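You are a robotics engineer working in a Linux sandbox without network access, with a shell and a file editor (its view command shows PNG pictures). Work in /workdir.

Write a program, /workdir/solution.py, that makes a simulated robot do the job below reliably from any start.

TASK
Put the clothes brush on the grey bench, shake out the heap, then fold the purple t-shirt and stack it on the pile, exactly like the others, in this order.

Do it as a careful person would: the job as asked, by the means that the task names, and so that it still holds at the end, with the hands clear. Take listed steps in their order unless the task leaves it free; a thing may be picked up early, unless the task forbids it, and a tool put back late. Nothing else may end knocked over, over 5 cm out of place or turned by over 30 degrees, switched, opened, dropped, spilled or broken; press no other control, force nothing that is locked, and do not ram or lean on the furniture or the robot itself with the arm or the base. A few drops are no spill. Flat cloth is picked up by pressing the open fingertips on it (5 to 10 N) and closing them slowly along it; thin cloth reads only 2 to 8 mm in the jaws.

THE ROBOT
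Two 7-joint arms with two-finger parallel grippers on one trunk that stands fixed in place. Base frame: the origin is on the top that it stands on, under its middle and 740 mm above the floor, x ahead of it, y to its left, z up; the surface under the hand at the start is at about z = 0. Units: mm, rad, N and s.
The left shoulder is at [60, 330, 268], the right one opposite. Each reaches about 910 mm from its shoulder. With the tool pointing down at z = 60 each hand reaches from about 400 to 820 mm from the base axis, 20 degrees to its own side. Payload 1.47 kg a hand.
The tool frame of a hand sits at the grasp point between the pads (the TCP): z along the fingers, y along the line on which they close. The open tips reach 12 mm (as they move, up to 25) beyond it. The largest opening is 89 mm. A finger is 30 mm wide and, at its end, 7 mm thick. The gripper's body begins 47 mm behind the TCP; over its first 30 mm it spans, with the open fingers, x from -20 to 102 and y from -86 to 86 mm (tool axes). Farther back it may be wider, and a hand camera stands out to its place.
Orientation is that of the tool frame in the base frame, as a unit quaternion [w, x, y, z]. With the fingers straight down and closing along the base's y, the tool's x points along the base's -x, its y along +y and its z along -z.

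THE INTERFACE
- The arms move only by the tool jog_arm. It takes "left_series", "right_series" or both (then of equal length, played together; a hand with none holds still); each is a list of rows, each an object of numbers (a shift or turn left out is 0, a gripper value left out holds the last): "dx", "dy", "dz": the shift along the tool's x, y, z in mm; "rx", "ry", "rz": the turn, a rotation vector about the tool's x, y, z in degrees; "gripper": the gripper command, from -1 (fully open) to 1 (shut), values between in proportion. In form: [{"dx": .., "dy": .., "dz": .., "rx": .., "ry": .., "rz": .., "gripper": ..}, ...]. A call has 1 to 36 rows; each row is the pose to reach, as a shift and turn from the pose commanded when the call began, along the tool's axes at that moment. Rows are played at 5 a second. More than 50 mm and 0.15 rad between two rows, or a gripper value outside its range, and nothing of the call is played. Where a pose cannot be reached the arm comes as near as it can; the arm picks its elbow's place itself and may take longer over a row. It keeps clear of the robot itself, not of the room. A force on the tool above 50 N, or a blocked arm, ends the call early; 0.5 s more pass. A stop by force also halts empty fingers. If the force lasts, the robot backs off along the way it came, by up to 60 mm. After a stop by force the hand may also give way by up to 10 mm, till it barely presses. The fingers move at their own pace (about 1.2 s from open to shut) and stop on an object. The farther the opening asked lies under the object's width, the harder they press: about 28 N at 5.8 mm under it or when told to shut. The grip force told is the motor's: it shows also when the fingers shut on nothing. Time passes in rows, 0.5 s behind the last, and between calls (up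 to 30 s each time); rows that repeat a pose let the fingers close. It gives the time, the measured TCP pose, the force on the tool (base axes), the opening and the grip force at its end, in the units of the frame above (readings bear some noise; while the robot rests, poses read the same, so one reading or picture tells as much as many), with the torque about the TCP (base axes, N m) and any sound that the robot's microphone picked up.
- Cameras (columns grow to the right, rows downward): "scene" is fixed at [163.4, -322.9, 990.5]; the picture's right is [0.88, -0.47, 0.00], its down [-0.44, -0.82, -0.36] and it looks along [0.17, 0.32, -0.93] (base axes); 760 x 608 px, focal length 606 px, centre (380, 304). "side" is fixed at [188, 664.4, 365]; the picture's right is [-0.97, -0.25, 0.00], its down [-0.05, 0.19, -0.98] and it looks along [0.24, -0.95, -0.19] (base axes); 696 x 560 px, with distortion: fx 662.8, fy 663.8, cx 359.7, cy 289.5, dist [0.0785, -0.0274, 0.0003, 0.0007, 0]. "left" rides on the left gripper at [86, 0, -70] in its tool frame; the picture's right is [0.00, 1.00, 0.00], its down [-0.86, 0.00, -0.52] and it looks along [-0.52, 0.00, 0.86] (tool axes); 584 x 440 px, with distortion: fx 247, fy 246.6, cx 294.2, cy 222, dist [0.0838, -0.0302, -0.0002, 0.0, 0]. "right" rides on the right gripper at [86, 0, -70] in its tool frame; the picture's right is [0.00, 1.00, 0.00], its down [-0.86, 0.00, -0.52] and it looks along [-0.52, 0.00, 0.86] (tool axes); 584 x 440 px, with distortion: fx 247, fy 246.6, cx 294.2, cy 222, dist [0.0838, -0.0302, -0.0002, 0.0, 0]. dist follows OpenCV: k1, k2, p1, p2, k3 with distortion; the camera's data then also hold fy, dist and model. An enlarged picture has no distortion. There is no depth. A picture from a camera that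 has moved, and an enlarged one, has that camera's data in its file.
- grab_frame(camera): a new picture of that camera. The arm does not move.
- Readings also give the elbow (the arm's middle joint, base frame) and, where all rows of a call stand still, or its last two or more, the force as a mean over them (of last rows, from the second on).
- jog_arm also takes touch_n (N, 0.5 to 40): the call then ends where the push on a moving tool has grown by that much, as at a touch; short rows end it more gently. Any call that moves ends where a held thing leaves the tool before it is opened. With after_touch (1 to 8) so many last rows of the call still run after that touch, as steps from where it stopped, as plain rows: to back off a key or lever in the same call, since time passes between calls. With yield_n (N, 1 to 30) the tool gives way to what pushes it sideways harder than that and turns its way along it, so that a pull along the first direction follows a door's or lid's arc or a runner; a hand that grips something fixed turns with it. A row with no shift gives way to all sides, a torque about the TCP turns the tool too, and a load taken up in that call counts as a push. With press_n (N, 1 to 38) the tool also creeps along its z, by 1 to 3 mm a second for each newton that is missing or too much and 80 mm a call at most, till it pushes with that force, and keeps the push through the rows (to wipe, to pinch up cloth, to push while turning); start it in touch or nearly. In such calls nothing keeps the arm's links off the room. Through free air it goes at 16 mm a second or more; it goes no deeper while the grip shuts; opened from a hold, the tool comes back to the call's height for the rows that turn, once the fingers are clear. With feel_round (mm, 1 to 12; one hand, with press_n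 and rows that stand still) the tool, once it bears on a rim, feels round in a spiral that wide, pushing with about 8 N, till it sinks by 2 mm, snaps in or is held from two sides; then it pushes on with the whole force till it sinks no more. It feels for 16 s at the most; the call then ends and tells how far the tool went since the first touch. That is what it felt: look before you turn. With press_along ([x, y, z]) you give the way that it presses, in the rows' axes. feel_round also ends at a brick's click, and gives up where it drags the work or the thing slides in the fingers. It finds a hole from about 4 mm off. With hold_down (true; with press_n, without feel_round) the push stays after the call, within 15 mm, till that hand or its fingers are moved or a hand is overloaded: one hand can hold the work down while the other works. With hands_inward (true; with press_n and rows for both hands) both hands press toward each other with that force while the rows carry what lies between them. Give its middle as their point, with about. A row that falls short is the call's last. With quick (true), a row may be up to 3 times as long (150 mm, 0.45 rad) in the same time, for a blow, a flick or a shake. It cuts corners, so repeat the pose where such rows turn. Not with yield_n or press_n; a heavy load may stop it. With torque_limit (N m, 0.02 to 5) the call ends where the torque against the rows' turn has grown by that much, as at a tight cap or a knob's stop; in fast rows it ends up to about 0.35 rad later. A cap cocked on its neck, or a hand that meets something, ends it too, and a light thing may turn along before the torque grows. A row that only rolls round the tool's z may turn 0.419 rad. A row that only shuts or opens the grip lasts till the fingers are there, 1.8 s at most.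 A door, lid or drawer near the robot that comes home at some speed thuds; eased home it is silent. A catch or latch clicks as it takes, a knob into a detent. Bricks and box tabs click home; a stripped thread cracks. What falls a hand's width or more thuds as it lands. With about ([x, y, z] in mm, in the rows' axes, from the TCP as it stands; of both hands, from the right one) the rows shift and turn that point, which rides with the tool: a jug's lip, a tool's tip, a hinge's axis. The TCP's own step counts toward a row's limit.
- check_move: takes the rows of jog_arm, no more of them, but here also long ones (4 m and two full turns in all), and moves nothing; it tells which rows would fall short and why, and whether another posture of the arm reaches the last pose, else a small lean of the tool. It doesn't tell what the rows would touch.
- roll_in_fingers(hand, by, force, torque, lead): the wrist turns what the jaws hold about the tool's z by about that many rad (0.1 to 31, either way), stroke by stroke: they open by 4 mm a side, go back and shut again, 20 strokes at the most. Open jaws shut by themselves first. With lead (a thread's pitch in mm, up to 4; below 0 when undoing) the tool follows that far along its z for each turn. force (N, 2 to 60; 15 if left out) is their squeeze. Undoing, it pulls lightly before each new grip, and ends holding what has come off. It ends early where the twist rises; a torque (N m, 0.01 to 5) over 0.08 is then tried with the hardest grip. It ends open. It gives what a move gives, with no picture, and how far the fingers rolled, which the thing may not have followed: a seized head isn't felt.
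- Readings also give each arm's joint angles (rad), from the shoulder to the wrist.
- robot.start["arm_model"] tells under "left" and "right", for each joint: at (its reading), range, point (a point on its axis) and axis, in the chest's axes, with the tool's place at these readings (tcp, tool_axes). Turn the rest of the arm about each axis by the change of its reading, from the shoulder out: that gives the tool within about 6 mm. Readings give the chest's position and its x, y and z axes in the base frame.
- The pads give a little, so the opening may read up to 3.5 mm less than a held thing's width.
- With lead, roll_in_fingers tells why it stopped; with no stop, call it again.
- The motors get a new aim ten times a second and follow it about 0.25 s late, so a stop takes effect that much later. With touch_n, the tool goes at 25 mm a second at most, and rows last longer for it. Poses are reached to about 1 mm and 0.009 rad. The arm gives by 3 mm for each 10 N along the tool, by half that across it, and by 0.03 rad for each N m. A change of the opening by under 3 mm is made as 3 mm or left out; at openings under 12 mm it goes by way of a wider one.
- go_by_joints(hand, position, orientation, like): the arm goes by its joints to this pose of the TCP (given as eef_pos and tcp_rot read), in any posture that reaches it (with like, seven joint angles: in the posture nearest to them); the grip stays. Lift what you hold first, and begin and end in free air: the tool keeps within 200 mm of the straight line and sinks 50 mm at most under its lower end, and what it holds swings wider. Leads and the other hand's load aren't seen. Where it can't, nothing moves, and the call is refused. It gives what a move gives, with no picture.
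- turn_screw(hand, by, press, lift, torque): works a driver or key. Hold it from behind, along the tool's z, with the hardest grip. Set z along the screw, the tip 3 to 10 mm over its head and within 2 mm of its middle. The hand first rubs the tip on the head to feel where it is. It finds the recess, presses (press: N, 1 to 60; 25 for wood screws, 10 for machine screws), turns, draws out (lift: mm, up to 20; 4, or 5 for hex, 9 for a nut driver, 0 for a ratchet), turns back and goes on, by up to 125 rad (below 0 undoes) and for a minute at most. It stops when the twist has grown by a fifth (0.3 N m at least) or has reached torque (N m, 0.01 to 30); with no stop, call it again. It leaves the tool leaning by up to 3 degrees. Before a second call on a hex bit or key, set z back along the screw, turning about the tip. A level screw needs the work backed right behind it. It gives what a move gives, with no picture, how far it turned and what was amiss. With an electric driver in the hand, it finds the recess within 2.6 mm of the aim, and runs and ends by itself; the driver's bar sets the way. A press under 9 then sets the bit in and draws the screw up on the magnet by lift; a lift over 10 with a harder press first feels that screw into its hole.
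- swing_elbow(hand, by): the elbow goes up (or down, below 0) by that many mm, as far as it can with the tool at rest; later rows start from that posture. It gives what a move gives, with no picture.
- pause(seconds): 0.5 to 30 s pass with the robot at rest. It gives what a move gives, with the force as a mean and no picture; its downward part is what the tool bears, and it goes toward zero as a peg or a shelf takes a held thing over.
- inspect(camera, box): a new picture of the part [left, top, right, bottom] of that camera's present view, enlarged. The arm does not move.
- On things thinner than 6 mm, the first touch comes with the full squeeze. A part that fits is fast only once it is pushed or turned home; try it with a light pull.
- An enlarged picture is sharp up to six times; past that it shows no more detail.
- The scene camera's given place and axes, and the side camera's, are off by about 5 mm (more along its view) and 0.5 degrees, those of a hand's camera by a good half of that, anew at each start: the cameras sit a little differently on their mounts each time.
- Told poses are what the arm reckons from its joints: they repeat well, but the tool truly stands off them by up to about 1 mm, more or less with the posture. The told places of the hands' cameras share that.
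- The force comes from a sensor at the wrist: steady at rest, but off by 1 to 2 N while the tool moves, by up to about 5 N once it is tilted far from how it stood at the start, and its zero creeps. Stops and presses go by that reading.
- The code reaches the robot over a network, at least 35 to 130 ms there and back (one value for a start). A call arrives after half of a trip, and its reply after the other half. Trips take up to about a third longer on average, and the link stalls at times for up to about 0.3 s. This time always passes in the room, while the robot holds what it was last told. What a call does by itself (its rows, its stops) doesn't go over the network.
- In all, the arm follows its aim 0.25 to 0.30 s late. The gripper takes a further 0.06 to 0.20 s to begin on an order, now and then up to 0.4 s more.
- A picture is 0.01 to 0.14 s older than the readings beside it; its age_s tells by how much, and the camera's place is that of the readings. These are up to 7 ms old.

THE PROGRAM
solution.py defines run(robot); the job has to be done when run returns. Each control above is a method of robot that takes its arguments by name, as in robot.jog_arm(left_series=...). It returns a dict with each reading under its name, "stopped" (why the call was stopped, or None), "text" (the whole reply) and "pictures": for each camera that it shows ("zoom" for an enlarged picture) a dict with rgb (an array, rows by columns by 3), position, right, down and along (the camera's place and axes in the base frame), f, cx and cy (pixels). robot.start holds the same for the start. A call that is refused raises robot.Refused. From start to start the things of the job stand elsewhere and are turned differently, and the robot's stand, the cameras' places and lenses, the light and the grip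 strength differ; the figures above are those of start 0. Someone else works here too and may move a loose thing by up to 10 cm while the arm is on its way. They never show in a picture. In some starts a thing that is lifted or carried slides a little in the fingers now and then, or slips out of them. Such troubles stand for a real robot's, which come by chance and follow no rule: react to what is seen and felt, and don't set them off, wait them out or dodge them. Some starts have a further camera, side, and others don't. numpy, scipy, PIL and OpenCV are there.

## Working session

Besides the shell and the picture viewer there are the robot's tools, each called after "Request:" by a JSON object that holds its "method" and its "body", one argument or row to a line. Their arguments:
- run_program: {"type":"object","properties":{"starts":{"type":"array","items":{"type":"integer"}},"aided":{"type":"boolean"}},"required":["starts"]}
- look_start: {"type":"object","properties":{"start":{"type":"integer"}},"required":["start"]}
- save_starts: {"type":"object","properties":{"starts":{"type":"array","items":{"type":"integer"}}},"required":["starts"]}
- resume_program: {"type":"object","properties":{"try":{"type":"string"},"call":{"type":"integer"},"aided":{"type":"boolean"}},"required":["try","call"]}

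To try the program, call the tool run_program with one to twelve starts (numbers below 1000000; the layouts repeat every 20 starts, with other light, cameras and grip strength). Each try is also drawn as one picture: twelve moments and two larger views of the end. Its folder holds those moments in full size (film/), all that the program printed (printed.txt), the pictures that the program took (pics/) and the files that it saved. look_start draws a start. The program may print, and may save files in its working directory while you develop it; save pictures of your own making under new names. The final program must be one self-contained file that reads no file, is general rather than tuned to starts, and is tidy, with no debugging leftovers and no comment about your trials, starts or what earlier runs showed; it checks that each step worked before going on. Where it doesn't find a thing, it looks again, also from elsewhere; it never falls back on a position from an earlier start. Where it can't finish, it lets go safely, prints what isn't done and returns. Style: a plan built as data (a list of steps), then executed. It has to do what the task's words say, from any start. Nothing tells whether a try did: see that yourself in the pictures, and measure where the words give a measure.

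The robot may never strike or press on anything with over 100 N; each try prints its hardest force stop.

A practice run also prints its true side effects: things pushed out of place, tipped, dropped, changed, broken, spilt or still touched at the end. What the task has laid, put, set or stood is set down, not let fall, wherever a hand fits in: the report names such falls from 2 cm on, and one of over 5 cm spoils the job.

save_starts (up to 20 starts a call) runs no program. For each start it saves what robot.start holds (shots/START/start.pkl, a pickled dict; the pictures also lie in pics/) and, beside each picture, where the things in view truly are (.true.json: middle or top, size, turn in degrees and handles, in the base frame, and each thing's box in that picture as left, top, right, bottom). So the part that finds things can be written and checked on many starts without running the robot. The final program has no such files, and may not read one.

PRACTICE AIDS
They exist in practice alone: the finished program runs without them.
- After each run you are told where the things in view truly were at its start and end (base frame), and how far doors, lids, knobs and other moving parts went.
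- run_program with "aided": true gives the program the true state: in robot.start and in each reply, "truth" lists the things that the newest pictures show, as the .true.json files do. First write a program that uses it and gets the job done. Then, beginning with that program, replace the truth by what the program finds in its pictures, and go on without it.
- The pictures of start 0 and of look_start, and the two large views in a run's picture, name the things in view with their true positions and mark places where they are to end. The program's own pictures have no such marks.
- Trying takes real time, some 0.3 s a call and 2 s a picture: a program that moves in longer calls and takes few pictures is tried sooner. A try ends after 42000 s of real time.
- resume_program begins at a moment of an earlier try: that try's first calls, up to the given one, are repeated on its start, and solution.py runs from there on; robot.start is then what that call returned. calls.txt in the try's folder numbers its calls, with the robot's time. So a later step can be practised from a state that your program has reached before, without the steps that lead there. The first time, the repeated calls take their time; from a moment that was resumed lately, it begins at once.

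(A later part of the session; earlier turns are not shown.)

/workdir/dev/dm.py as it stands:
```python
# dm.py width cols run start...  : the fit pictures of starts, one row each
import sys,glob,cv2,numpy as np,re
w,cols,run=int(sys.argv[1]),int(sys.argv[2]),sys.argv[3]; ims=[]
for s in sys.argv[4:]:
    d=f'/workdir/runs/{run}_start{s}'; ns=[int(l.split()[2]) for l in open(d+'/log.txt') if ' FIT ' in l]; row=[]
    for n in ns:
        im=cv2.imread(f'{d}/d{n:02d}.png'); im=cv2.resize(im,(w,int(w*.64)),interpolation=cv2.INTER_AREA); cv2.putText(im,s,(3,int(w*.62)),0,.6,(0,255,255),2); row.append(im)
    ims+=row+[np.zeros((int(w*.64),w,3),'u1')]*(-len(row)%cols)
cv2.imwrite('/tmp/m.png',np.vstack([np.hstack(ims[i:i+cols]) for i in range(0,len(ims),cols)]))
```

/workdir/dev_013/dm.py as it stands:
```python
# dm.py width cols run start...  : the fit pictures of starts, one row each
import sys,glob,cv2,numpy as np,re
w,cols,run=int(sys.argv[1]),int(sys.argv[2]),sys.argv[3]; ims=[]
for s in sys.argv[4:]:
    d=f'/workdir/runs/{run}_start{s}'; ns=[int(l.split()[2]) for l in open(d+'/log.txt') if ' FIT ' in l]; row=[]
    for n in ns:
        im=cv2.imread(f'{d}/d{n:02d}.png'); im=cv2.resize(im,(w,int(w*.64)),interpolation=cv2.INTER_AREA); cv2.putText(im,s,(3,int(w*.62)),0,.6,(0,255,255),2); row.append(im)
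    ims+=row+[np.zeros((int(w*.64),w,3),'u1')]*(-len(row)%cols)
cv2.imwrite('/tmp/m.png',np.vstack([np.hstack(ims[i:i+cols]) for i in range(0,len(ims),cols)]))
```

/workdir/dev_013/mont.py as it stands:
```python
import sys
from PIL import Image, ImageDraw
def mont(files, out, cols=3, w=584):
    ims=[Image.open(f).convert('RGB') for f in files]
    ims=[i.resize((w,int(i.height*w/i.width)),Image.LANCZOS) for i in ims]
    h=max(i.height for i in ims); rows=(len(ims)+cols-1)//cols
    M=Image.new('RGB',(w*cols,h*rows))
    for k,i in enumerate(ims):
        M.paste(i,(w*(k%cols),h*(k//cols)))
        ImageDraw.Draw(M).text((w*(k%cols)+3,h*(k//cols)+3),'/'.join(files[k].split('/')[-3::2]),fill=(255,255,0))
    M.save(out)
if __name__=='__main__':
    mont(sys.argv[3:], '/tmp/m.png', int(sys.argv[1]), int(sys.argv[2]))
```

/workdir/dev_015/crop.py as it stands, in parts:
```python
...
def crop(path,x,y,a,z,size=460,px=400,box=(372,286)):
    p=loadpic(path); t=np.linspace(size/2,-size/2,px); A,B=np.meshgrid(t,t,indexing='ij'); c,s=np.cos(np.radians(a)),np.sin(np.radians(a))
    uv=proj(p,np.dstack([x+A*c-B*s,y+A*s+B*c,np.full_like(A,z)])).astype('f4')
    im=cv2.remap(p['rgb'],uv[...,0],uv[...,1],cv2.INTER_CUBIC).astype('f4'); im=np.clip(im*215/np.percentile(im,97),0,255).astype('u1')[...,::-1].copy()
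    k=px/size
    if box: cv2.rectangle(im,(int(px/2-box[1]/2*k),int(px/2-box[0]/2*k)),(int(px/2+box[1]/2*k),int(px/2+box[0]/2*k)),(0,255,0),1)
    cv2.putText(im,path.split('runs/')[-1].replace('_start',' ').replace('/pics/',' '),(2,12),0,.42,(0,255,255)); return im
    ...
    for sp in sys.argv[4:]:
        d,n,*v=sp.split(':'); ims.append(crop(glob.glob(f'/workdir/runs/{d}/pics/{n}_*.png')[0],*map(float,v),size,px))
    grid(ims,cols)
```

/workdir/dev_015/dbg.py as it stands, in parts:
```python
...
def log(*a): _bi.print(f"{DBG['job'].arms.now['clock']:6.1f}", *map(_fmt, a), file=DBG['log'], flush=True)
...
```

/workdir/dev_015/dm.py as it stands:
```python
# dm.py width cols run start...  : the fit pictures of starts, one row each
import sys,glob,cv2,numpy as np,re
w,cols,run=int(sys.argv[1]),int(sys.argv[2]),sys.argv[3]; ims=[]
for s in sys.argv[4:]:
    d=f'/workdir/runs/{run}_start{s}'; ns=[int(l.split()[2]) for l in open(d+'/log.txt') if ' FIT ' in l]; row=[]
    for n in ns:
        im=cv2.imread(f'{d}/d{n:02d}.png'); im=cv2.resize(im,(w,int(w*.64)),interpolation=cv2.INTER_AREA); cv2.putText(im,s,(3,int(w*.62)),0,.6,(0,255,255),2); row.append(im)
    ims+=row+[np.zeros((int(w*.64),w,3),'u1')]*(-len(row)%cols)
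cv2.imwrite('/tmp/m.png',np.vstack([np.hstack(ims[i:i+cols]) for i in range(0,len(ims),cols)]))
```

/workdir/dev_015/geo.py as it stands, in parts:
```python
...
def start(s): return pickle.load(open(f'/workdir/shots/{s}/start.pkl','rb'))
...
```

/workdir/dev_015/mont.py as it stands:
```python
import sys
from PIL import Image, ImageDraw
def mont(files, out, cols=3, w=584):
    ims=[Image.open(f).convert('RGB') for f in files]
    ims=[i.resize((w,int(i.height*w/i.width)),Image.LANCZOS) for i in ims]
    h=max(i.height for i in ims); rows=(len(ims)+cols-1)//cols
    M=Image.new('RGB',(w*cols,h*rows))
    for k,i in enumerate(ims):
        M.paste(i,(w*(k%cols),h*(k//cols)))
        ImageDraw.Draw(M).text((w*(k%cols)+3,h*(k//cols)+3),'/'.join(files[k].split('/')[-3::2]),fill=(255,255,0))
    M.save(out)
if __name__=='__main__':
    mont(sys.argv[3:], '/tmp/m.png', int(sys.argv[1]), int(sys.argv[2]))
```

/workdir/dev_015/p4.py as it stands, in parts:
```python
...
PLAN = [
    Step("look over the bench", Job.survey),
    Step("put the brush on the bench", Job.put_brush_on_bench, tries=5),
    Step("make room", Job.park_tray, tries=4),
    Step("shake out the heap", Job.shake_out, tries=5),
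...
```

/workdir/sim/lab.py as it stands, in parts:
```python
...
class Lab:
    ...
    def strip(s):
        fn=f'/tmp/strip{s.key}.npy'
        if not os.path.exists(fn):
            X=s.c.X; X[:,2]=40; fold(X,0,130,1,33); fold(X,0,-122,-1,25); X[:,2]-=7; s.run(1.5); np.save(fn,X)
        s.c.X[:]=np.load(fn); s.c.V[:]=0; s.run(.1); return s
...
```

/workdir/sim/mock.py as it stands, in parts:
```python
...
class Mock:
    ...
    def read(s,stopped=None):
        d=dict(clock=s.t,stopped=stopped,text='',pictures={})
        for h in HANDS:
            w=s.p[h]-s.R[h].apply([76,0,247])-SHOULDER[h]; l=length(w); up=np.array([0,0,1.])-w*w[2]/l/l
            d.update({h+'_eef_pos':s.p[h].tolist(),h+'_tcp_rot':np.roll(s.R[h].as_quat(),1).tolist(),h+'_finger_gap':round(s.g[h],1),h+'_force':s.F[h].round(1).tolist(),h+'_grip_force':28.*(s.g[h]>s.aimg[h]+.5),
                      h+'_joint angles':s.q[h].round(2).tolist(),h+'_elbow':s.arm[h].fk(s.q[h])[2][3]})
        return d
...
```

View /tmp/m.png

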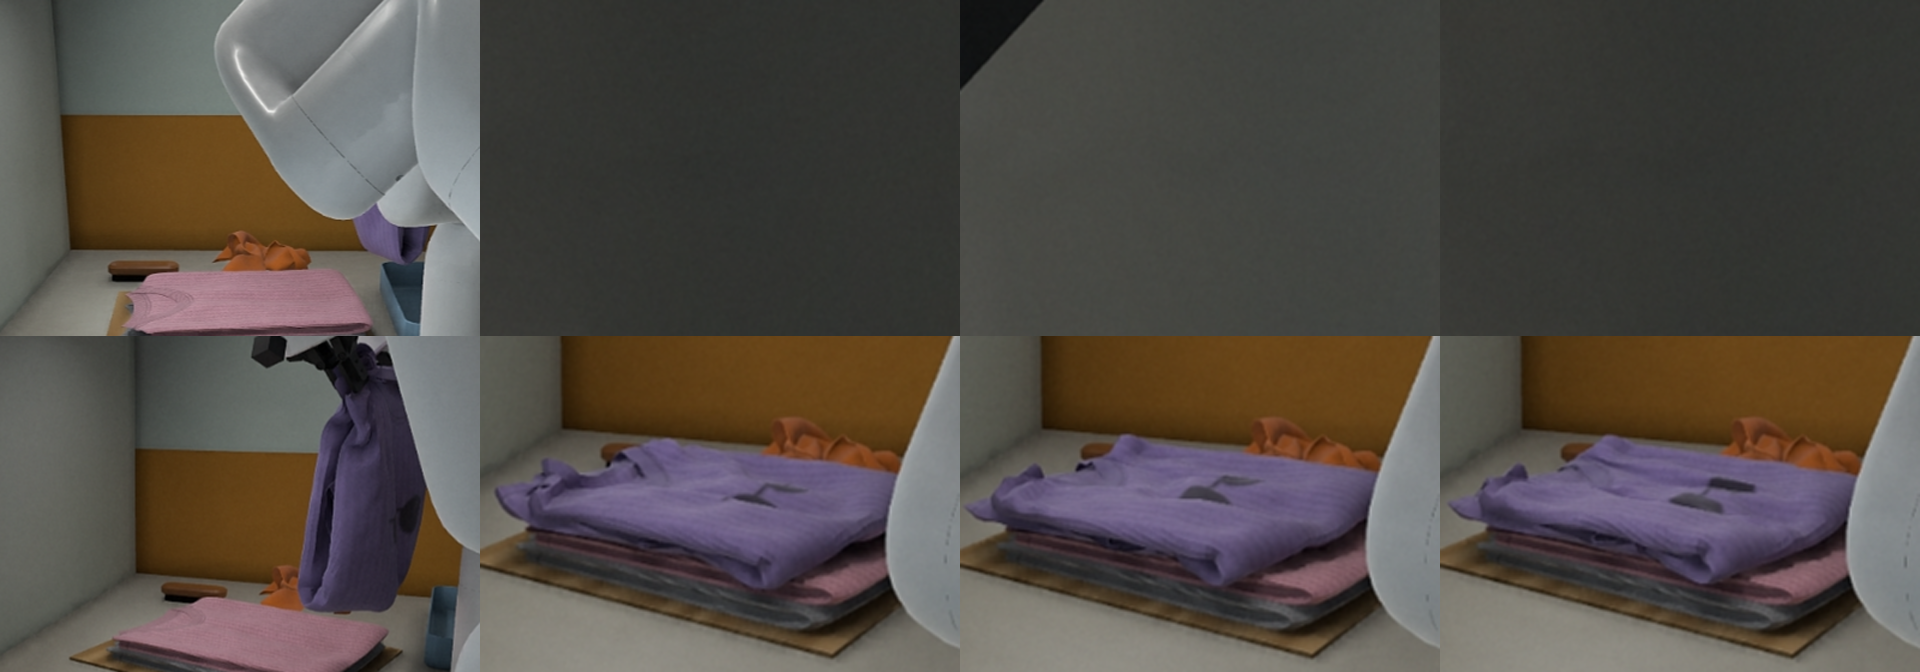

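```bash
cd /workdir && for s in 40 59 52 57; do echo "## $s"; awk '/===== fold the second/{f=1} f' runs/015_start$s/log.txt | grep -E 'TRUE \{|=====|!!!|check_shape|end_spots|> scoop|< see_coll|SHOT' | cut -c1-330 | head -24; done
```

```text
## 40
 368.1 ===== fold the second side real 110 min
 388.7 SHOT 13 see_shirt
 388.7 TRUE {centre: [406.0, 147.0], corners: [[284.0, 450.0], [260.0, -214.0], [534.0, -204.0], [516.0, 432.0]], top_z: 40.0, own_corners: [[473.0, -198.0], [358.0, -214.0], [469.0, 315.0], [482.0, 315.0]], lies_open: 0.5, neck: [388.0, 447.0]}
 388.7 > check_shape (Shirt, Box([395.0, 126.9], (686.0, 288.8), 90.7), (660, 284.0), (45, 24), 18) 
 388.7 ===== fold the hem over real 113 min
 398.4 > end_spots (Box([395.0, 126.9], (686.0, 288.8), 90.7), -1, 38.0) 
 398.4 < end_spots {left: [505.6, -169.6], right: [285.8, -179.6]}
 398.4 > scoop ({left: [505.6, -169.6]}, 90.7, 38.0, 7.0, 9.0) 
 407.9 SHOT 14 scoop
 410.1 > scoop ({right: [285.8, -179.6]}, 90.7, 38.0, 7.0, 9.0) 
 419.8 SHOT 15 scoop
 432.9 < see_collar [375.8, 272.8]
 432.9 SHOT 16 see_collar
 445.6 SHOT 17 see_packet
 445.6 TRUE {centre: [400.0, 95.0], corners: [[246.0, 278.0], [251.0, -60.0], [530.0, -36.0], [498.0, 279.0]], top_z: 51.0, own_corners: [[448.0, 277.0], [334.0, 289.0], [468.0, 113.0], [481.0, 113.0]], lies_open: 0.3, neck: [384.0, 244.0]}
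 445.6 > check_shape (Shirt, Box([385.6, 118.8], (356.0, 288.4), 93.3), (343.0, 284.0), (30, 24), 15) 
 445.6 ===== stack the shirt on the pile real 126 min
 452.9 > end_spots (Box([385.6, 118.8], (356.0, 288.4), 93.3), 1, 42.0) 
 452.9 < end_spots {left: [488.9, 237.6], right: [272.2, 246.1]}
 452.9 > scoop ({left: [488.9, 237.6], right: [272.2, 246.1]}, 273.3, 42.0, 13.0, 24.0) 
 452.9 !!!!! stack the shirt on the pile Trouble('the place to scoop is out of reach')
## 59
 314.5 ===== fold the second side real 95 min
 333.5 SHOT 11 see_shirt
 333.5 TRUE {centre: [406.0, 94.0], corners: [[263.0, 390.0], [275.0, -272.0], [532.0, -264.0], [518.0, 384.0]], top_z: 35.0, own_corners: [[493.0, -255.0], [374.0, -251.0], [463.0, 279.0], [491.0, 279.0]], lies_open: 0.5, neck: [390.0, 399.0]}
 333.5 > check_shape (Shirt, Box([395.4, 67.9], (685.6, 280.8), 90.5), (660, 284.0), (45, 24), 18) 
 333.5 ===== fold the hem over real 103 min
 339.2 > end_spots (Box([395.4, 67.9], (685.6, 280.8), 90.5), -1, 38.0) 
 339.2 < end_spots {left: [503.1, -234.6], right: [290.6, -241.9]}
 339.2 > scoop ({left: [503.1, -234.6]}, 90.5, 38.0, 7.0, 9.0) 
 339.2 !!!!! fold the hem over Trouble('the place to scoop is out of reach')
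 342.9 ===== shake out the heap real 104 min
 351.6 SHOT 12 see_shirt
 351.6 TRUE {centre: [406.0, 94.0], corners: [[263.0, 390.0], [275.0, -272.0], [532.0, -264.0], [518.0, 384.0]], top_z: 35.0, own_corners: [[493.0, -255.0], [374.0, -251.0], [463.0, 279.0], [491.0, 279.0]], lies_open: 0.5, neck: [390.0, 399.0]}
 382.0 SHOT 13 shake_and_trail
 420.4 SHOT 14 stretch
 431.0 ===== spread the shirt real 126 min
 434.3 SHOT 15 see_shirt
 434.3 TRUE {centre: [580.0, -27.0], corners: [[358.0, 266.0], [396.0, -276.0], [677.0, -337.0], [682.0, 354.0]], top_z: 45.0, own_corners: [[370.0, 270.0], [606.0, 349.0], [518.0, -191.0], [422.0, -288.0]], lies_open: 0.5, neck: [652.0, -304.0]}
 434.3 !!!!! spread the shirt Trouble('no corners of the shirt can be made out that would bring its hem to the right')
 446.7 ===== shake out the heap real 126 min
 472.4 SHOT 16 shake_and_trail
 501.0 SHOT 17 stretch
 511.1 ===== spread the shirt real 141 min
 514.2 SHOT 18 see_shirt
 514.2 TRUE {centre: [563.0, 35.0], corners: [[512.0, 297.0], [389.0, -141.0], [695.0, -342.0], [685.0, 351.0]], top_z: 47.0, own_corners: [[350.0, -100.0], [668.0, -345.0], [326.0, -14.0], [584.0, 254.0]], lies_open: 0.5, neck: [594.0, 246.0]}
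## 52
 343.3 ===== fold the second side real 110 min
 364.3 SHOT 13 see_shirt
 364.3 TRUE {centre: [373.0, 99.0], corners: [[231.0, 393.0], [250.0, -261.0], [496.0, -258.0], [491.0, 395.0]], top_z: 29.0, own_corners: [[441.0, -251.0], [289.0, -248.0], [425.0, 285.0], [501.0, 279.0]], lies_open: 0.5, neck: [370.0, 404.0]}
 364.3 > check_shape (Shirt, Box([364.7, 71.5], (685.2, 286.5), 90.8), (660, 284.0), (45, 24), 18) 
 364.3 ===== fold the hem over real 114 min
 374.8 > end_spots (Box([364.7, 71.5], (685.2, 286.5), 90.8), -1, 38.0) 
 374.8 < end_spots {left: [470.9, -222.1], right: [255.6, -237.7]}
 374.8 > scoop ({left: [470.9, -222.1]}, 90.8, 38.0, 7.0, 9.0) 
 388.0 SHOT 14 scoop
 389.8 > scoop ({right: [255.6, -237.7]}, 90.8, 38.0, 7.0, 9.0) 
 398.2 SHOT 15 scoop
 408.1 < see_collar [348.3, 279.5]
 408.1 SHOT 16 see_collar
 425.4 SHOT 17 see_packet
 425.4 TRUE {centre: [371.0, 81.0], corners: [[224.0, 241.0], [229.0, -78.0], [510.0, -66.0], [486.0, 253.0]], top_z: 39.0, own_corners: [[402.0, 237.0], [277.0, 224.0], [424.0, 140.0], [499.0, 139.0]], lies_open: 0.3, neck: [364.0, 258.0]}
 425.4 > check_shape (Shirt, Box([364.5, 98.9], (355.4, 298.2), 91.8), (342.6, 284.0), (30, 24), 15) 
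 425.4 ===== stack the shirt on the pile real 125 min
 431.7 > end_spots (Box([364.5, 98.9], (355.4, 298.2), 91.8), 1, 62.0) 
 431.7 < end_spots {left: [459.3, 204.2], right: [249.2, 192.7]}
 431.7 > scoop ({left: [459.3, 204.2], right: [249.2, 192.7]}, 271.8, 62.0, 9.0, 24.0) 
 453.5 SHOT 18 scoop
 472.0 SHOT 19 hang
 479.9 ===== square the shirt up real 138 min
 493.7 SHOT 20 see_packet
## 57
 452.3 ===== fold the second side real 127 min
 477.2 SHOT 16 see_shirt
 477.2 TRUE {centre: [398.0, 219.0], corners: [[256.0, 511.0], [266.0, -142.0], [554.0, -135.0], [507.0, 507.0]], top_z: 46.0, own_corners: [[492.0, -135.0], [345.0, -130.0], [447.0, 394.0], [471.0, 367.0]], lies_open: 0.6, neck: [385.0, 524.0]}
 477.2 > check_shape (Shirt, Box([391.1, 198.6], (678.3, 299.5), 94.0), (660, 284.0), (45, 24), 18) 
 477.2 ===== fold the hem over real 132 min
 487.7 > end_spots (Box([391.1, 198.6], (678.3, 299.5), 94.0), -1, 38.0) 
 487.7 < end_spots {left: [524.9, -95.3], right: [291.4, -104.0]}
 487.7 > scoop ({left: [524.9, -95.3]}, 94.0, 38.0, 7.0, 9.0) 
 499.4 SHOT 17 scoop
 501.2 > scoop ({right: [291.4, -104.0]}, 94.0, 38.0, 7.0, 9.0) 
 510.6 SHOT 18 scoop
 520.5 < see_collar [381.2, 280.9]
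 520.5 SHOT 19 see_collar
 533.3 SHOT 20 see_packet
 533.3 TRUE {centre: [406.0, 86.0], corners: [[246.0, 229.0], [259.0, -77.0], [552.0, -51.0], [515.0, 253.0]], top_z: 49.0, own_corners: [[463.0, 254.0], [324.0, 233.0], [464.0, 131.0], [487.0, 106.0]], lies_open: 0.3, neck: [402.0, 261.0]}
 533.3 > check_shape (Shirt, Box([389.8, 99.6], (352.2, 302.9), 93.5), (339.2, 284.0), (30, 24), 15) 
 533.3 ===== stack the shirt on the pile real 142 min
 540.5 > end_spots (Box([389.8, 99.6], (352.2, 302.9), 93.5), 1, 62.0) 
 540.5 < end_spots {left: [498.8, 197.1], right: [268.9, 185.4]}
 540.5 > scoop ({left: [498.8, 197.1], right: [268.9, 185.4]}, 273.5, 62.0, 7.0, 24.0) 
 552.5 SHOT 21 scoop
 575.5 SHOT 22 hang
 583.3 ===== square the shirt up real 157 min
 591.1 SHOT 23 see_packet
```

```bash
cd /workdir && python3 - <<'E'
import sys; sys.path.insert(0,'dev')
from crop import *
import json
ims=[]
for s,t,c in ((40,445.6,(385.6,118.8,93)),(52,425.4,(364.5,98.9,92)),(57,533.3,(389.8,99.6,93.5))):
    d=f'runs/015_start{s}'
    L=[l for l in open(d+'/calls.txt') if 'grab_frame' in l]
    print([l.strip()[:70] for l in L if abs(float(l.split()[1].rstrip('s:'))-t)<1.5] if 0 else '')
print(open('runs/015_start40/calls.txt').read().split('\n')[200:203])
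E
```

```text
['201 388.7 s jog_arm', '202 388.7 s grab_frame', '203 388.8 s grab_frame']
```

```bash
cd /workdir && cat >> dev/geo.py <<'E'
def pic_at(d,t,cam):
    """the last picture of a camera at or before about time t"""
    d=d if d.startswith('/') else '/workdir/runs/'+d
    T={int(l.split()[0]):float(l.split()[1]) for l in open(d+'/calls.txt') if l[0].isdigit()}
    fs=[(abs(T.get(int(f.split('/')[-1].split('_')[0]),-99)-t),f) for f in glob.glob(f'{d}/pics/*_{cam}.png')]
    return min(fs)[1]
E
python3 - <<'E'
s=open('/workdir/dev/crop.py').read()
s=s.replace("ims.append(crop(glob.glob(f'/workdir/runs/{d}/pics/{n}_*.png')[0],","ims.append(crop(pic_at(d,float(n[1:]),{'l':'left','r':'right','s':'scene'}[n[0]]) if n[0] in 'lrs' else glob.glob(f'/workdir/runs/{d}/pics/{n}_*.png')[0],")
open('/workdir/dev/crop.py','w').write(s)
E
python3 dev/crop.py 3 480 520 015_start40:l445.6:385:119:93:12 015_start52:l425.4:364:99:92:12 015_start57:l533.3:390:100:93.5:12 && cp /tmp/m.png /tmp/a.png && python3 dev/mont.py 3 520 runs/015_start40/d1[4].png runs/015_start52/d13.png runs/015_start57/d16.png; ls runs/015_start40/d*.png | wc -l; cp /tmp/a.png /tmp/m.png
```

```text
20
```

View /tmp/m.png

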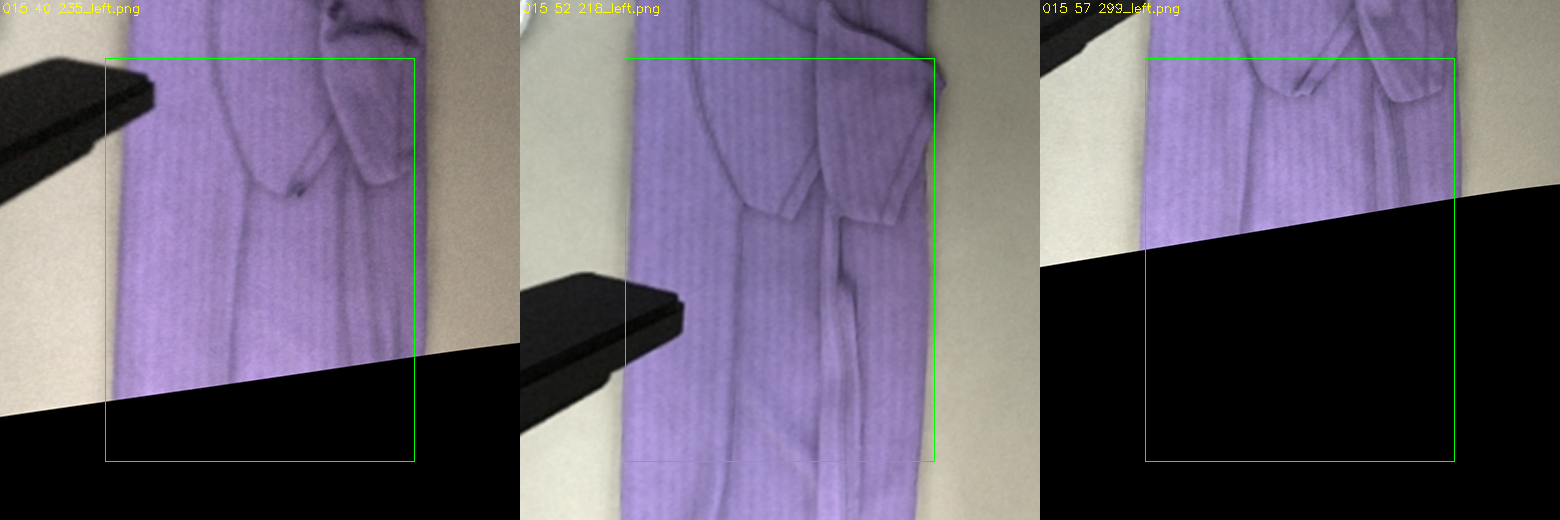

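```bash
cd /workdir && grep -n grab_frame runs/015_start52/calls.txt | tail -32 | cut -d: -f2 | tr '\n' ';'; echo; ls runs/015_start52/pics/*.png | tail -32 | xargs -n1 basename | tr '\n' ' '; cat runs/015_start52/pics/218_left.json | head -c 600
```

```text
194 374.9 s grab_frame;201 388.1 s grab_frame;202 388.2 s grab_frame;209 398.3 s grab_frame;210 398.5 s grab_frame;215 408.2 s grab_frame;216 408.4 s grab_frame;217 408.6 s grab_frame;222 425.5 s grab_frame;223 425.8 s grab_frame;224 425.9 s grab_frame;228 431.8 s grab_frame;242 453.6 s grab_frame;243 453.7 s grab_frame;249 472.1 s grab_frame;250 472.2 s grab_frame;251 472.3 s grab_frame;252 472.4 s grab_frame;260 493.8 s grab_frame;261 494.0 s grab_frame;262 494.1 s grab_frame;273 523.2 s grab_frame;274 523.5 s grab_frame;275 523.6 s grab_frame;283 535.4 s grab_frame;284 535.7 s grab_frame;285 535.8 s grab_frame;292 545.6 s grab_frame;293 545.8 s grab_frame;294 546.0 s grab_frame;299 552.5 s grab_frame;316 589.2 s grab_frame;
227_right.png 235_scene.png 236_side.png 243_scene.png 244_side.png 249_left.png 250_scene.png 251_side.png 256_left.png 257_scene.png 258_side.png 262_right.png 277_scene.png 278_side.png 284_scene.png 285_side.png 286_left.png 287_right.png 295_right.png 296_scene.png 297_side.png 309_right.png 310_scene.png 311_side.png 319_right.png 320_scene.png 321_side.png 328_right.png 329_scene.png 330_side.png 335_right.png 353_left.png {"position": [463.9, 276.6, 456.4], "right": [-0.013, -0.9977, 0.0669], "down": [-0.9854, 0.0241, 0.1684], "along": [-0.1696, -0.0637, -0.9835], "f": 247.0, "cx": 294.2, "cy": 222.0, "fy": 246.6, "dist": [0.0838, -0.0302, -0.0002, 0.0, 0], "model": "radial", "age_s": 0.022}
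```

```bash
cd /workdir && python3 - <<'E'
s=open('dev/geo.py').read()
i=s.index('def pic_at')
s=s[:i]+'''def pic_at(d,t,cam):
    d=d if d.startswith('/') else '/workdir/runs/'+d
    T=[float(l.split()[1]) for l in open(d+'/calls.txt') if 'grab_frame' in l]
    fs=sorted((f for f in glob.glob(f'{d}/pics/*.png') if '/000_' not in f),key=lambda f:int(f.split('/')[-1].split('_')[0]))
    assert len(T)==len(fs),(len(T),len(fs))
    return min((abs(a-t),f) for a,f in zip(T,fs) if f.endswith(cam+'.png'))[1]
'''
open('dev/geo.py','w').write(s)
E
python3 dev/crop.py 3 480 520 015_start40:l445.6:385:119:93:12 015_start52:l425.4:364:99:92:12 015_start57:l533.3:390:100:93.5:12
```

```text
(no output)
```

View /tmp/m.png

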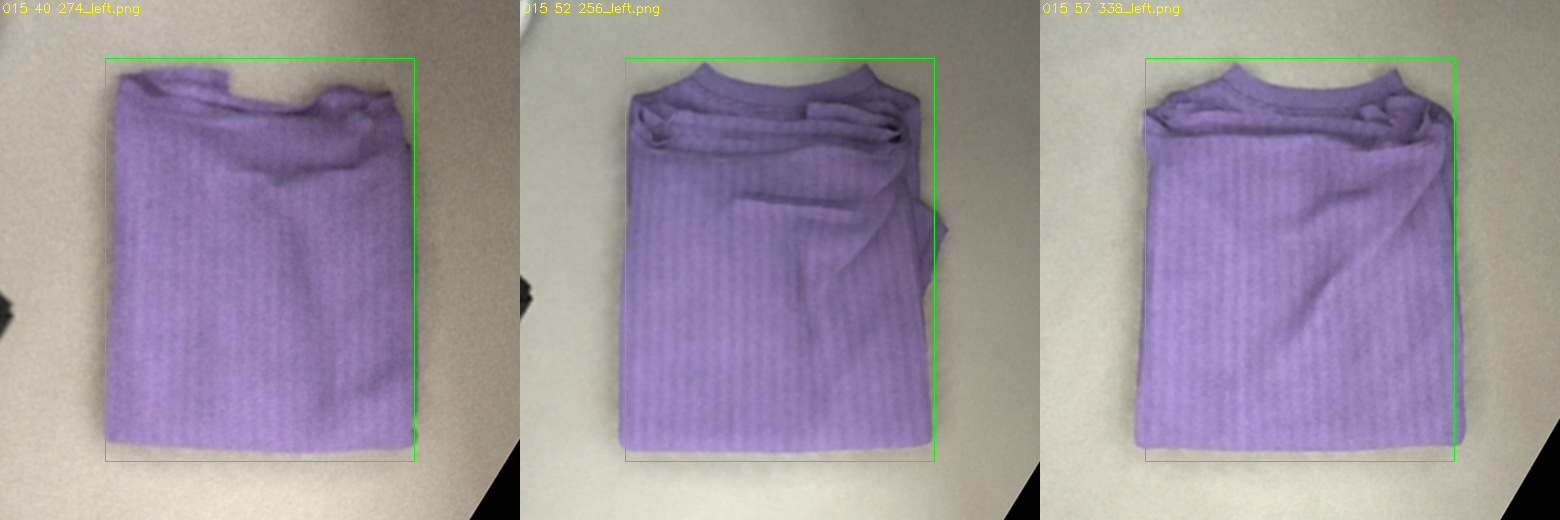

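```bash
cd /workdir && cat > dev/story.py <<'E'
# story.py run start... : compact sequence of events
import sys,re,ast
for s in sys.argv[2:]:
    out=[]
    for l in open(f'/workdir/runs/{sys.argv[1]}_start{s}/log.txt'):
        t=l.split()[0]
        if '=====' in l and not any(k in l for k in ('look over','brush','make room')): out.append('\n  ['+re.sub(r'the |fold ','',l.split('=====')[1].split('real')[0].strip())[:11]+' '+t.split('.')[0]+'s '+l.split('real')[1].split()[0]+'m]')
        elif '!!!!!' in l: out.append('!!'+l.split('(',1)[1][1:42])
        elif '> shake_and_trail' in l: out.append('shk'+l.split('(')[1][:3])
        elif '> stretch' in l: out.append('str')
        elif '> lay_away' in l: out.append('away')
        elif '> lay_toward' in l: out.append('toward')
        elif ' FIT ' in l:
            m=re.search(r'FIT (\d+) (\S+) held (\[\[.*?\]\]) up (\w+) ends (\S+)',l); h=ast.literal_eval(m[3])
            out.append(f"d{m[1]}<{float(m[2]):.0f} {h[0][0]:.0f},{h[0][1]:.0f}/{h[1][0]:.0f},{h[1][1]:.0f}{' U' if m[4]=='True' else ''}{' E' if m[5]!='None' else ''}>")
    print(s,' '.join(out))
E
python3 dev/story.py 015 40 42 43 44 47 49 52 53 55 56 57 59
```

```text
40 
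  [shake out h 89s 2m] shk740 shk840 str away 
  [spread shir 220s 56m] d7<1003 180,327/657,-256> str toward d9<735 95,-209/648,-158 E> 
  [first side 279s 82m] str toward d12<716 23,-126/640,-136 U E> str toward d15<892 22,-128/642,-134 E> 
  [second side 368s 110m] 
  [hem over 388s 113m] 
  [stack shirt 445s 126m] !!the place to scoop is out of reach')

42 
  [shake out h 87s 2m] shk740 shk840 str away 
  [spread shir 212s 55m] d8<784 594,-141/106,306> !!no corners of the shirt can be made out t 
  [shake out h 226s 55m] shk840 str away 
  [spread shir 285s 85m] d11<810 47,184/648,-33> !!no corners of the shirt can be made out t 
  [shake out h 298s 85m] shk840 str away 
  [spread shir 347s 111m] d16<609 82,-152/637,154 U> str toward d19<908 52,-185/635,-165 U E> 
  [first side 407s 120m] str toward d22<697 17,-157/641,-146 E> 
  [second side 440s 127m] 
  [hem over 466s 132m] !!the arm was stopped: stopped in row 7 (ri 
  [shake out h 519s 138m] shk840 str away 
  [spread shir 606s 152m] d32<1005 655,180/140,-366 U> !!no corners of the shirt can be made out t 
  [shake out h 631s 152m] shk840 str away 
  [spread shir 701s 168m] d35<770 88,202/631,-270 U> str toward d38<784 44,-176/603,-256 U E> 
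  [first side 742s 176m] str toward
43 
  [shake out h 84s 2m] shk740 shk840 str away 
  [spread shir 223s 54m] d9<881 194,-356/679,234 U> !!no corners of the shirt can be made out t 
  [shake out h 248s 55m] shk840 str away 
  [spread shir 316s 98m] d14<420 116,210/662,-303> str toward d18<507 160,230/209,-294 U> str away d22<730 76,234/565,-247> str toward d25<670 99,-205/675,-157 U E> 
  [first side 488s 135m] str toward d28<556 28,-168/639,-126 E> str toward d31<639 28,-154/654,-128 U> !!the shirt does not lie spread')
 
  [spread shir 577s 149m] d34<620 30,-158/657,-128 U E> 
  [first side 585s 149m] str toward d37<587 22,-151/644,-136> !!the shirt does not lie spread')
 
  [spread shir 629s 155m] d40<566 28,-151/651,-136> str toward d43<781 40,-169/644,-190 U E> 
  [first side 682s 164m] str toward d46<636 26,-160/640,-138 E> 
  [second side 724s 172m] 
  [hem over 751s 177m]
44 
  [shake out h 84s 2m] shk740 shk840 str away 
  [spread shir 236s 79m] d9<368 614,-209/81,145> !!no corners of the shirt can be made out t 
  [shake out h 258s 79m] shk840 str away 
  [spread shir 324s 114m] d14<550 76,-222/620,241> str toward d18<342 375,-230/585,208> !!no corners of the shirt can be made out t 
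  [shake out h 386s 122m] shk840 str away 
  [spread shir 472s 141m] d26<276 674,-244/91,206> !!no corners of the shirt can be made out t 
  [shake out h 495s 141m] shk840 str away 
  [spread shir 557s 156m] d31<486 577,-254/72,269> !!no corners of the shirt can be made out t 
  [shake out h 576s 157m] shk840 str away 
  [spread shir 643s 175m] d36<178 79,264/563,-239> str toward
47 
  [shake out h 87s 2m] shk740 shk840 str away 
  [spread shir 269s 74m] d9<382 81,-239/618,220> str toward d12<299 367,-247/581,190> !!no corners of the shirt can be made out t 
  [shake out h 342s 97m] shk840 str away 
  [spread shir 458s 127m] d19<581 630,246/61,-248> !!no corners of the shirt can be made out t 
  [shake out h 490s 127m] shk840 str away 
  [spread shir 562s 144m] d24<544 89,237/597,-291> str toward d28<902 47,-173/634,-210 E> 
  [first side 641s 154m] str toward d31<724 28,-140/644,-145 U E> str toward d34<810 24,-142/641,-138 E> 
  [second side 725s 169m] 
  [hem over 760s 174m]
49 
  [shake out h 75s 1m] shk740 shk840 str away 
  [spread shir 208s 51m] d9<900 132,348/644,-222> str toward d13<327 75,-184/624,-195 U> str toward d17<300 114,-176/636,-151 E> 
  [first side 318s 97m] str toward d20<714 49,-146/611,-78 U E> str toward d23<804 45,-146/644,-123 E> 
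  [second side 390s 119m] 
  [hem over 410s 123m] !!the arm was stopped: stopped in row 3 (ri 
  [shake out h 444s 127m] shk740 shk840 str !!a hand does not get to its place')
 
  [shake out h 605s 157m] shk740 shk840
52 
  [shake out h 88s 2m] shk740 shk840 str away 
  [spread shir 213s 60m] d7<644 190,345/675,-204> str toward d9<772 50,-166/621,-213 E> 
  [first side 268s 81m] str toward d11<824 26,-99/634,-148 E> str toward d13<865 27,-139/642,-146 E> 
  [second side 343s 110m] 
  [hem over 364s 114m] 
  [stack shirt 425s 125m] 
  [square shir 479s 138m] 
  [put tray ba 545s 150m] 
  [clear hands 589s 151m]
53 
  [shake out h 82s 2m] shk740 shk840 str away 
  [spread shir 229s 60m] d9<949 157,349/641,-240> str toward d12<850 53,-182/598,-201 E> 
  [first side 291s 83m] str toward d15<942 16,-106/640,-160 E> str toward d18<780 34,-146/647,-138 E> 
  [second side 365s 109m] 
  [hem over 388s 113m] !!the arm was stopped: stopped in row 7 (ri 
  [shake out h 443s 120m] shk840 str away 
  [spread shir 534s 137m] d26<950 650,-187/123,344 U> !!no corners of the shirt can be made out t 
  [shake out h 549s 137m] shk840 str away 
  [spread shir 617s 152m] d29<694 108,-232/632,273 U> str toward d32<980 51,-180/659,-223 U E> 
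  [first side 675s 161m] str toward d35<903 12,-117/635,-160 E> 
  [second side 715s 170m] 
  [hem over 744s 175m]
55 
  [shake out h 102s 2m] shk740 shk840 str away 
  [spread shir 252s 62m] d9<643 155,320/684,-200> str toward d12<466 58,-145/641,-195 E> 
  [first side 333s 94m] str toward d15<740 20,-94/665,-84> !!the shirt does not lie spread')
 
  [spread shir 383s 109m] d18<717 20,-94/664,-84> str toward d22<913 37,-154/645,-204 E> 
  [first side 439s 118m] str toward d25<358 31,29/586,-227> !!the shirt does not lie spread')
 
  [spread shir 488s 126m] d28<331 31,14/594,-224> str toward d31<503 25,40/576,-162> str toward d34<446 20,24/590,-196> str toward d37<492 18,53/570,-194> str toward d40<561 41,-53/621,-196> str toward !!the shirt does not come to lie flat')
 
  [shake out h 714s 165m] shk840 str away
56 !!the fingers did not close on the thing')
 
  [shake out h 112s 2m] shk740 shk840 str !!a hand does not get to its place')
 
  [shake out h 291s 87m] shk740 shk840 shk840 str away 
  [spread shir 483s 134m] d17<968 136,301/655,-218> str toward d21<309 51,-190/636,-177> str away d25<890 23,-186/651,215> str toward d29<1016 47,-169/639,-233 E> 
  [first side 635s 158m] str toward d32<827 18,-99/657,-122 E> str toward d35<907 20,-140/637,-133 E> 
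  [second side 708s 172m] 
  [hem over 733s 177m]
57 !!what was held slipped out of the fingers' 
  [shake out h 124s 2m] shk740 shk840 shk840 str away 
  [spread shir 298s 80m] d10<918 651,204/106,-344 U> !!no corners of the shirt can be made out t 
  [shake out h 314s 81m] shk840 str away 
  [spread shir 378s 112m] d13<483 111,201/624,-283 U> str toward d16<855 81,-206/648,-200 U E> 
  [first side 418s 121m] str toward d19<952 28,-128/637,-149 E> 
  [second side 452s 127m] 
  [hem over 477s 132m] 
  [stack shirt 533s 142m] 
  [square shir 583s 157m] 
  [put tray ba 650s 171m] 
  [clear hands 699s 171m]
59 
  [shake out h 95s 2m] shk740 shk840 str away 
  [spread shir 220s 59m] d7<912 157,326/649,-223 U> str toward d9<838 43,-174/638,-207 U E> 
  [first side 268s 80m] str toward d11<828 22,-132/651,-124 E> 
  [second side 314s 95m] 
  [hem over 333s 103m] !!the place to scoop is out of reach')
 
  [shake out h 342s 104m] shk840 str away 
  [spread shir 431s 126m] d18<864 620,136/5,-98> !!no corners of the shirt can be made out t 
  [shake out h 446s 126m] shk840 str away 
  [spread shir 511s 141m] d21<552 62,179/618,-261> str toward d23<761 70,-197/634,-191 E> 
  [first side 550s 148m] str toward d25<695 15,-124/643,-158 U E> str toward d27<844 21,-127/647,-133 E> 
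  [second side 632s 163m] 
  [hem over 650s 166m] 
  [stack shirt 713s 175m]
```

```bash
cd /workdir && python3 dev/dm.py 450 4 015 44 47
```

```text
(no output)
```

View /tmp/m.png

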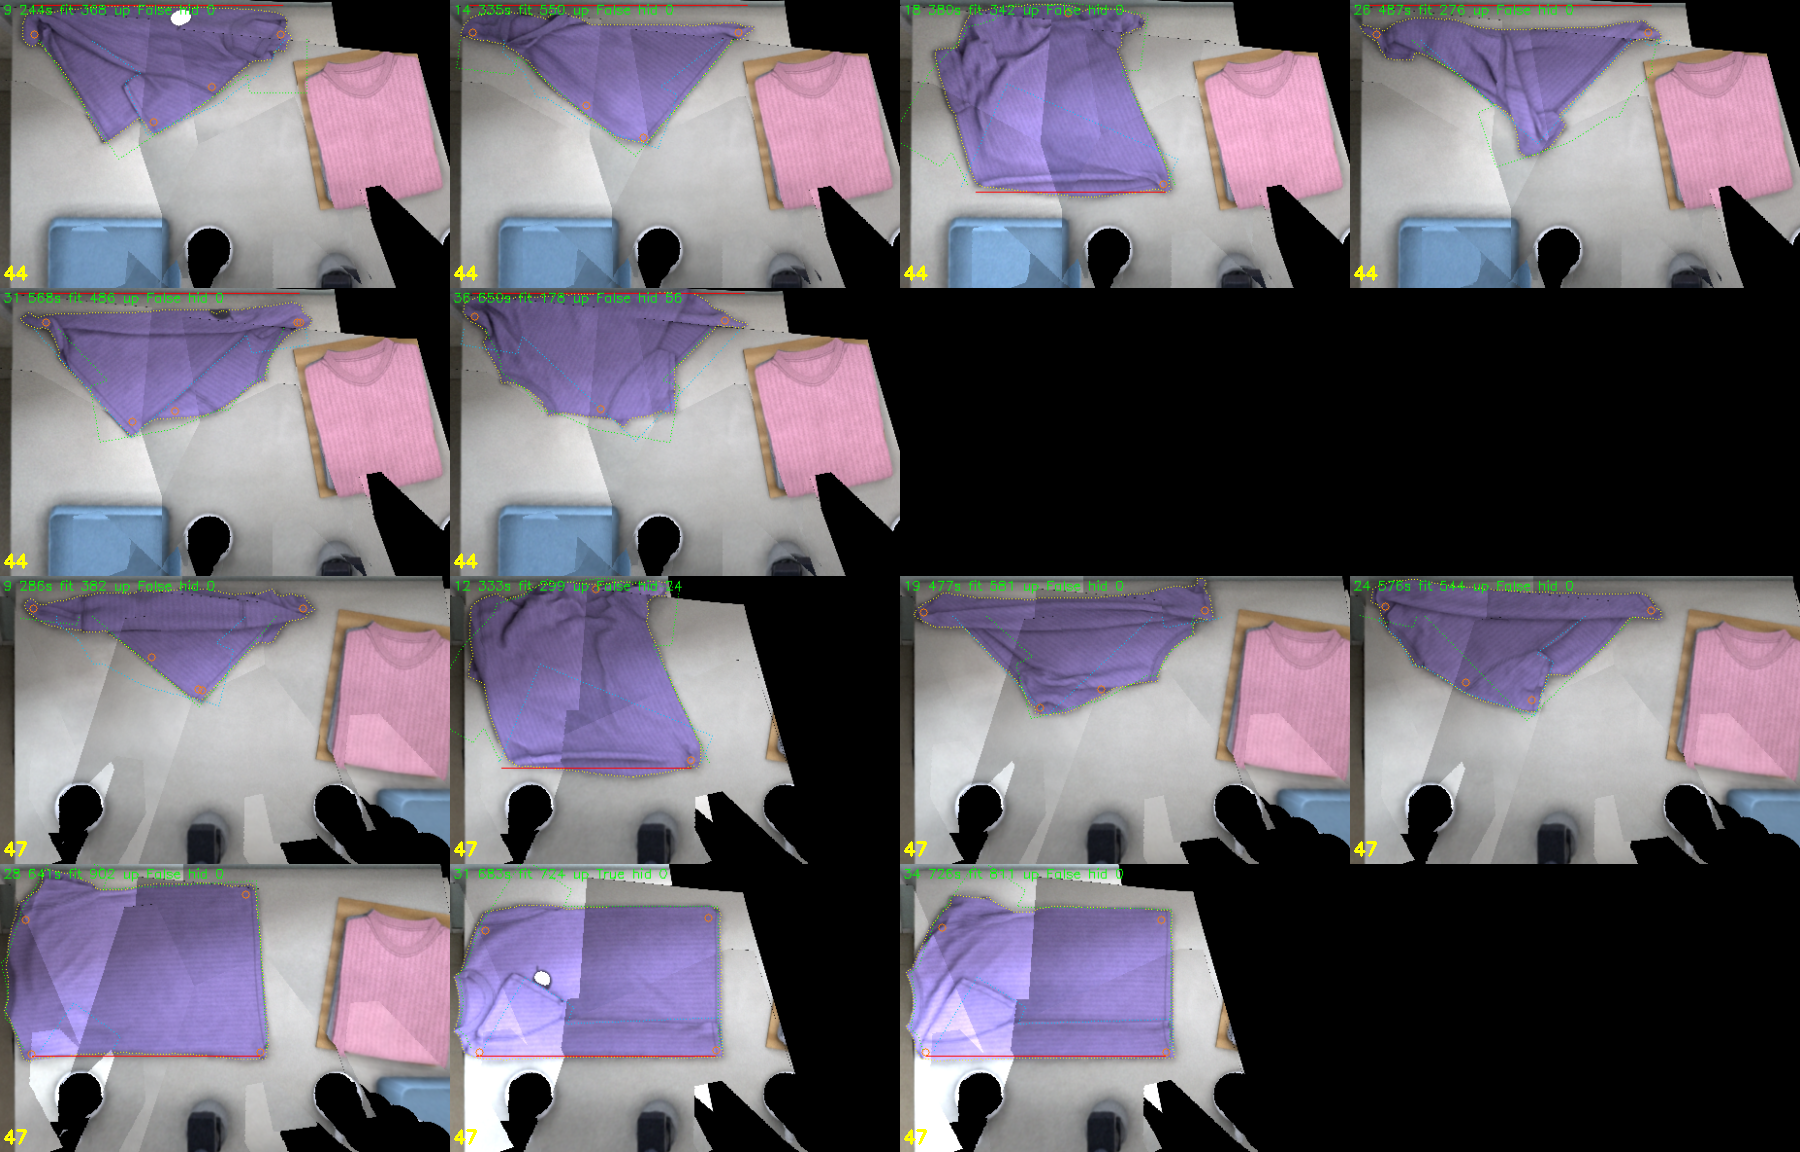

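```bash
cd /workdir && python3 dev/dm.py 380 5 015 43 55
```

```text
(no output)
```

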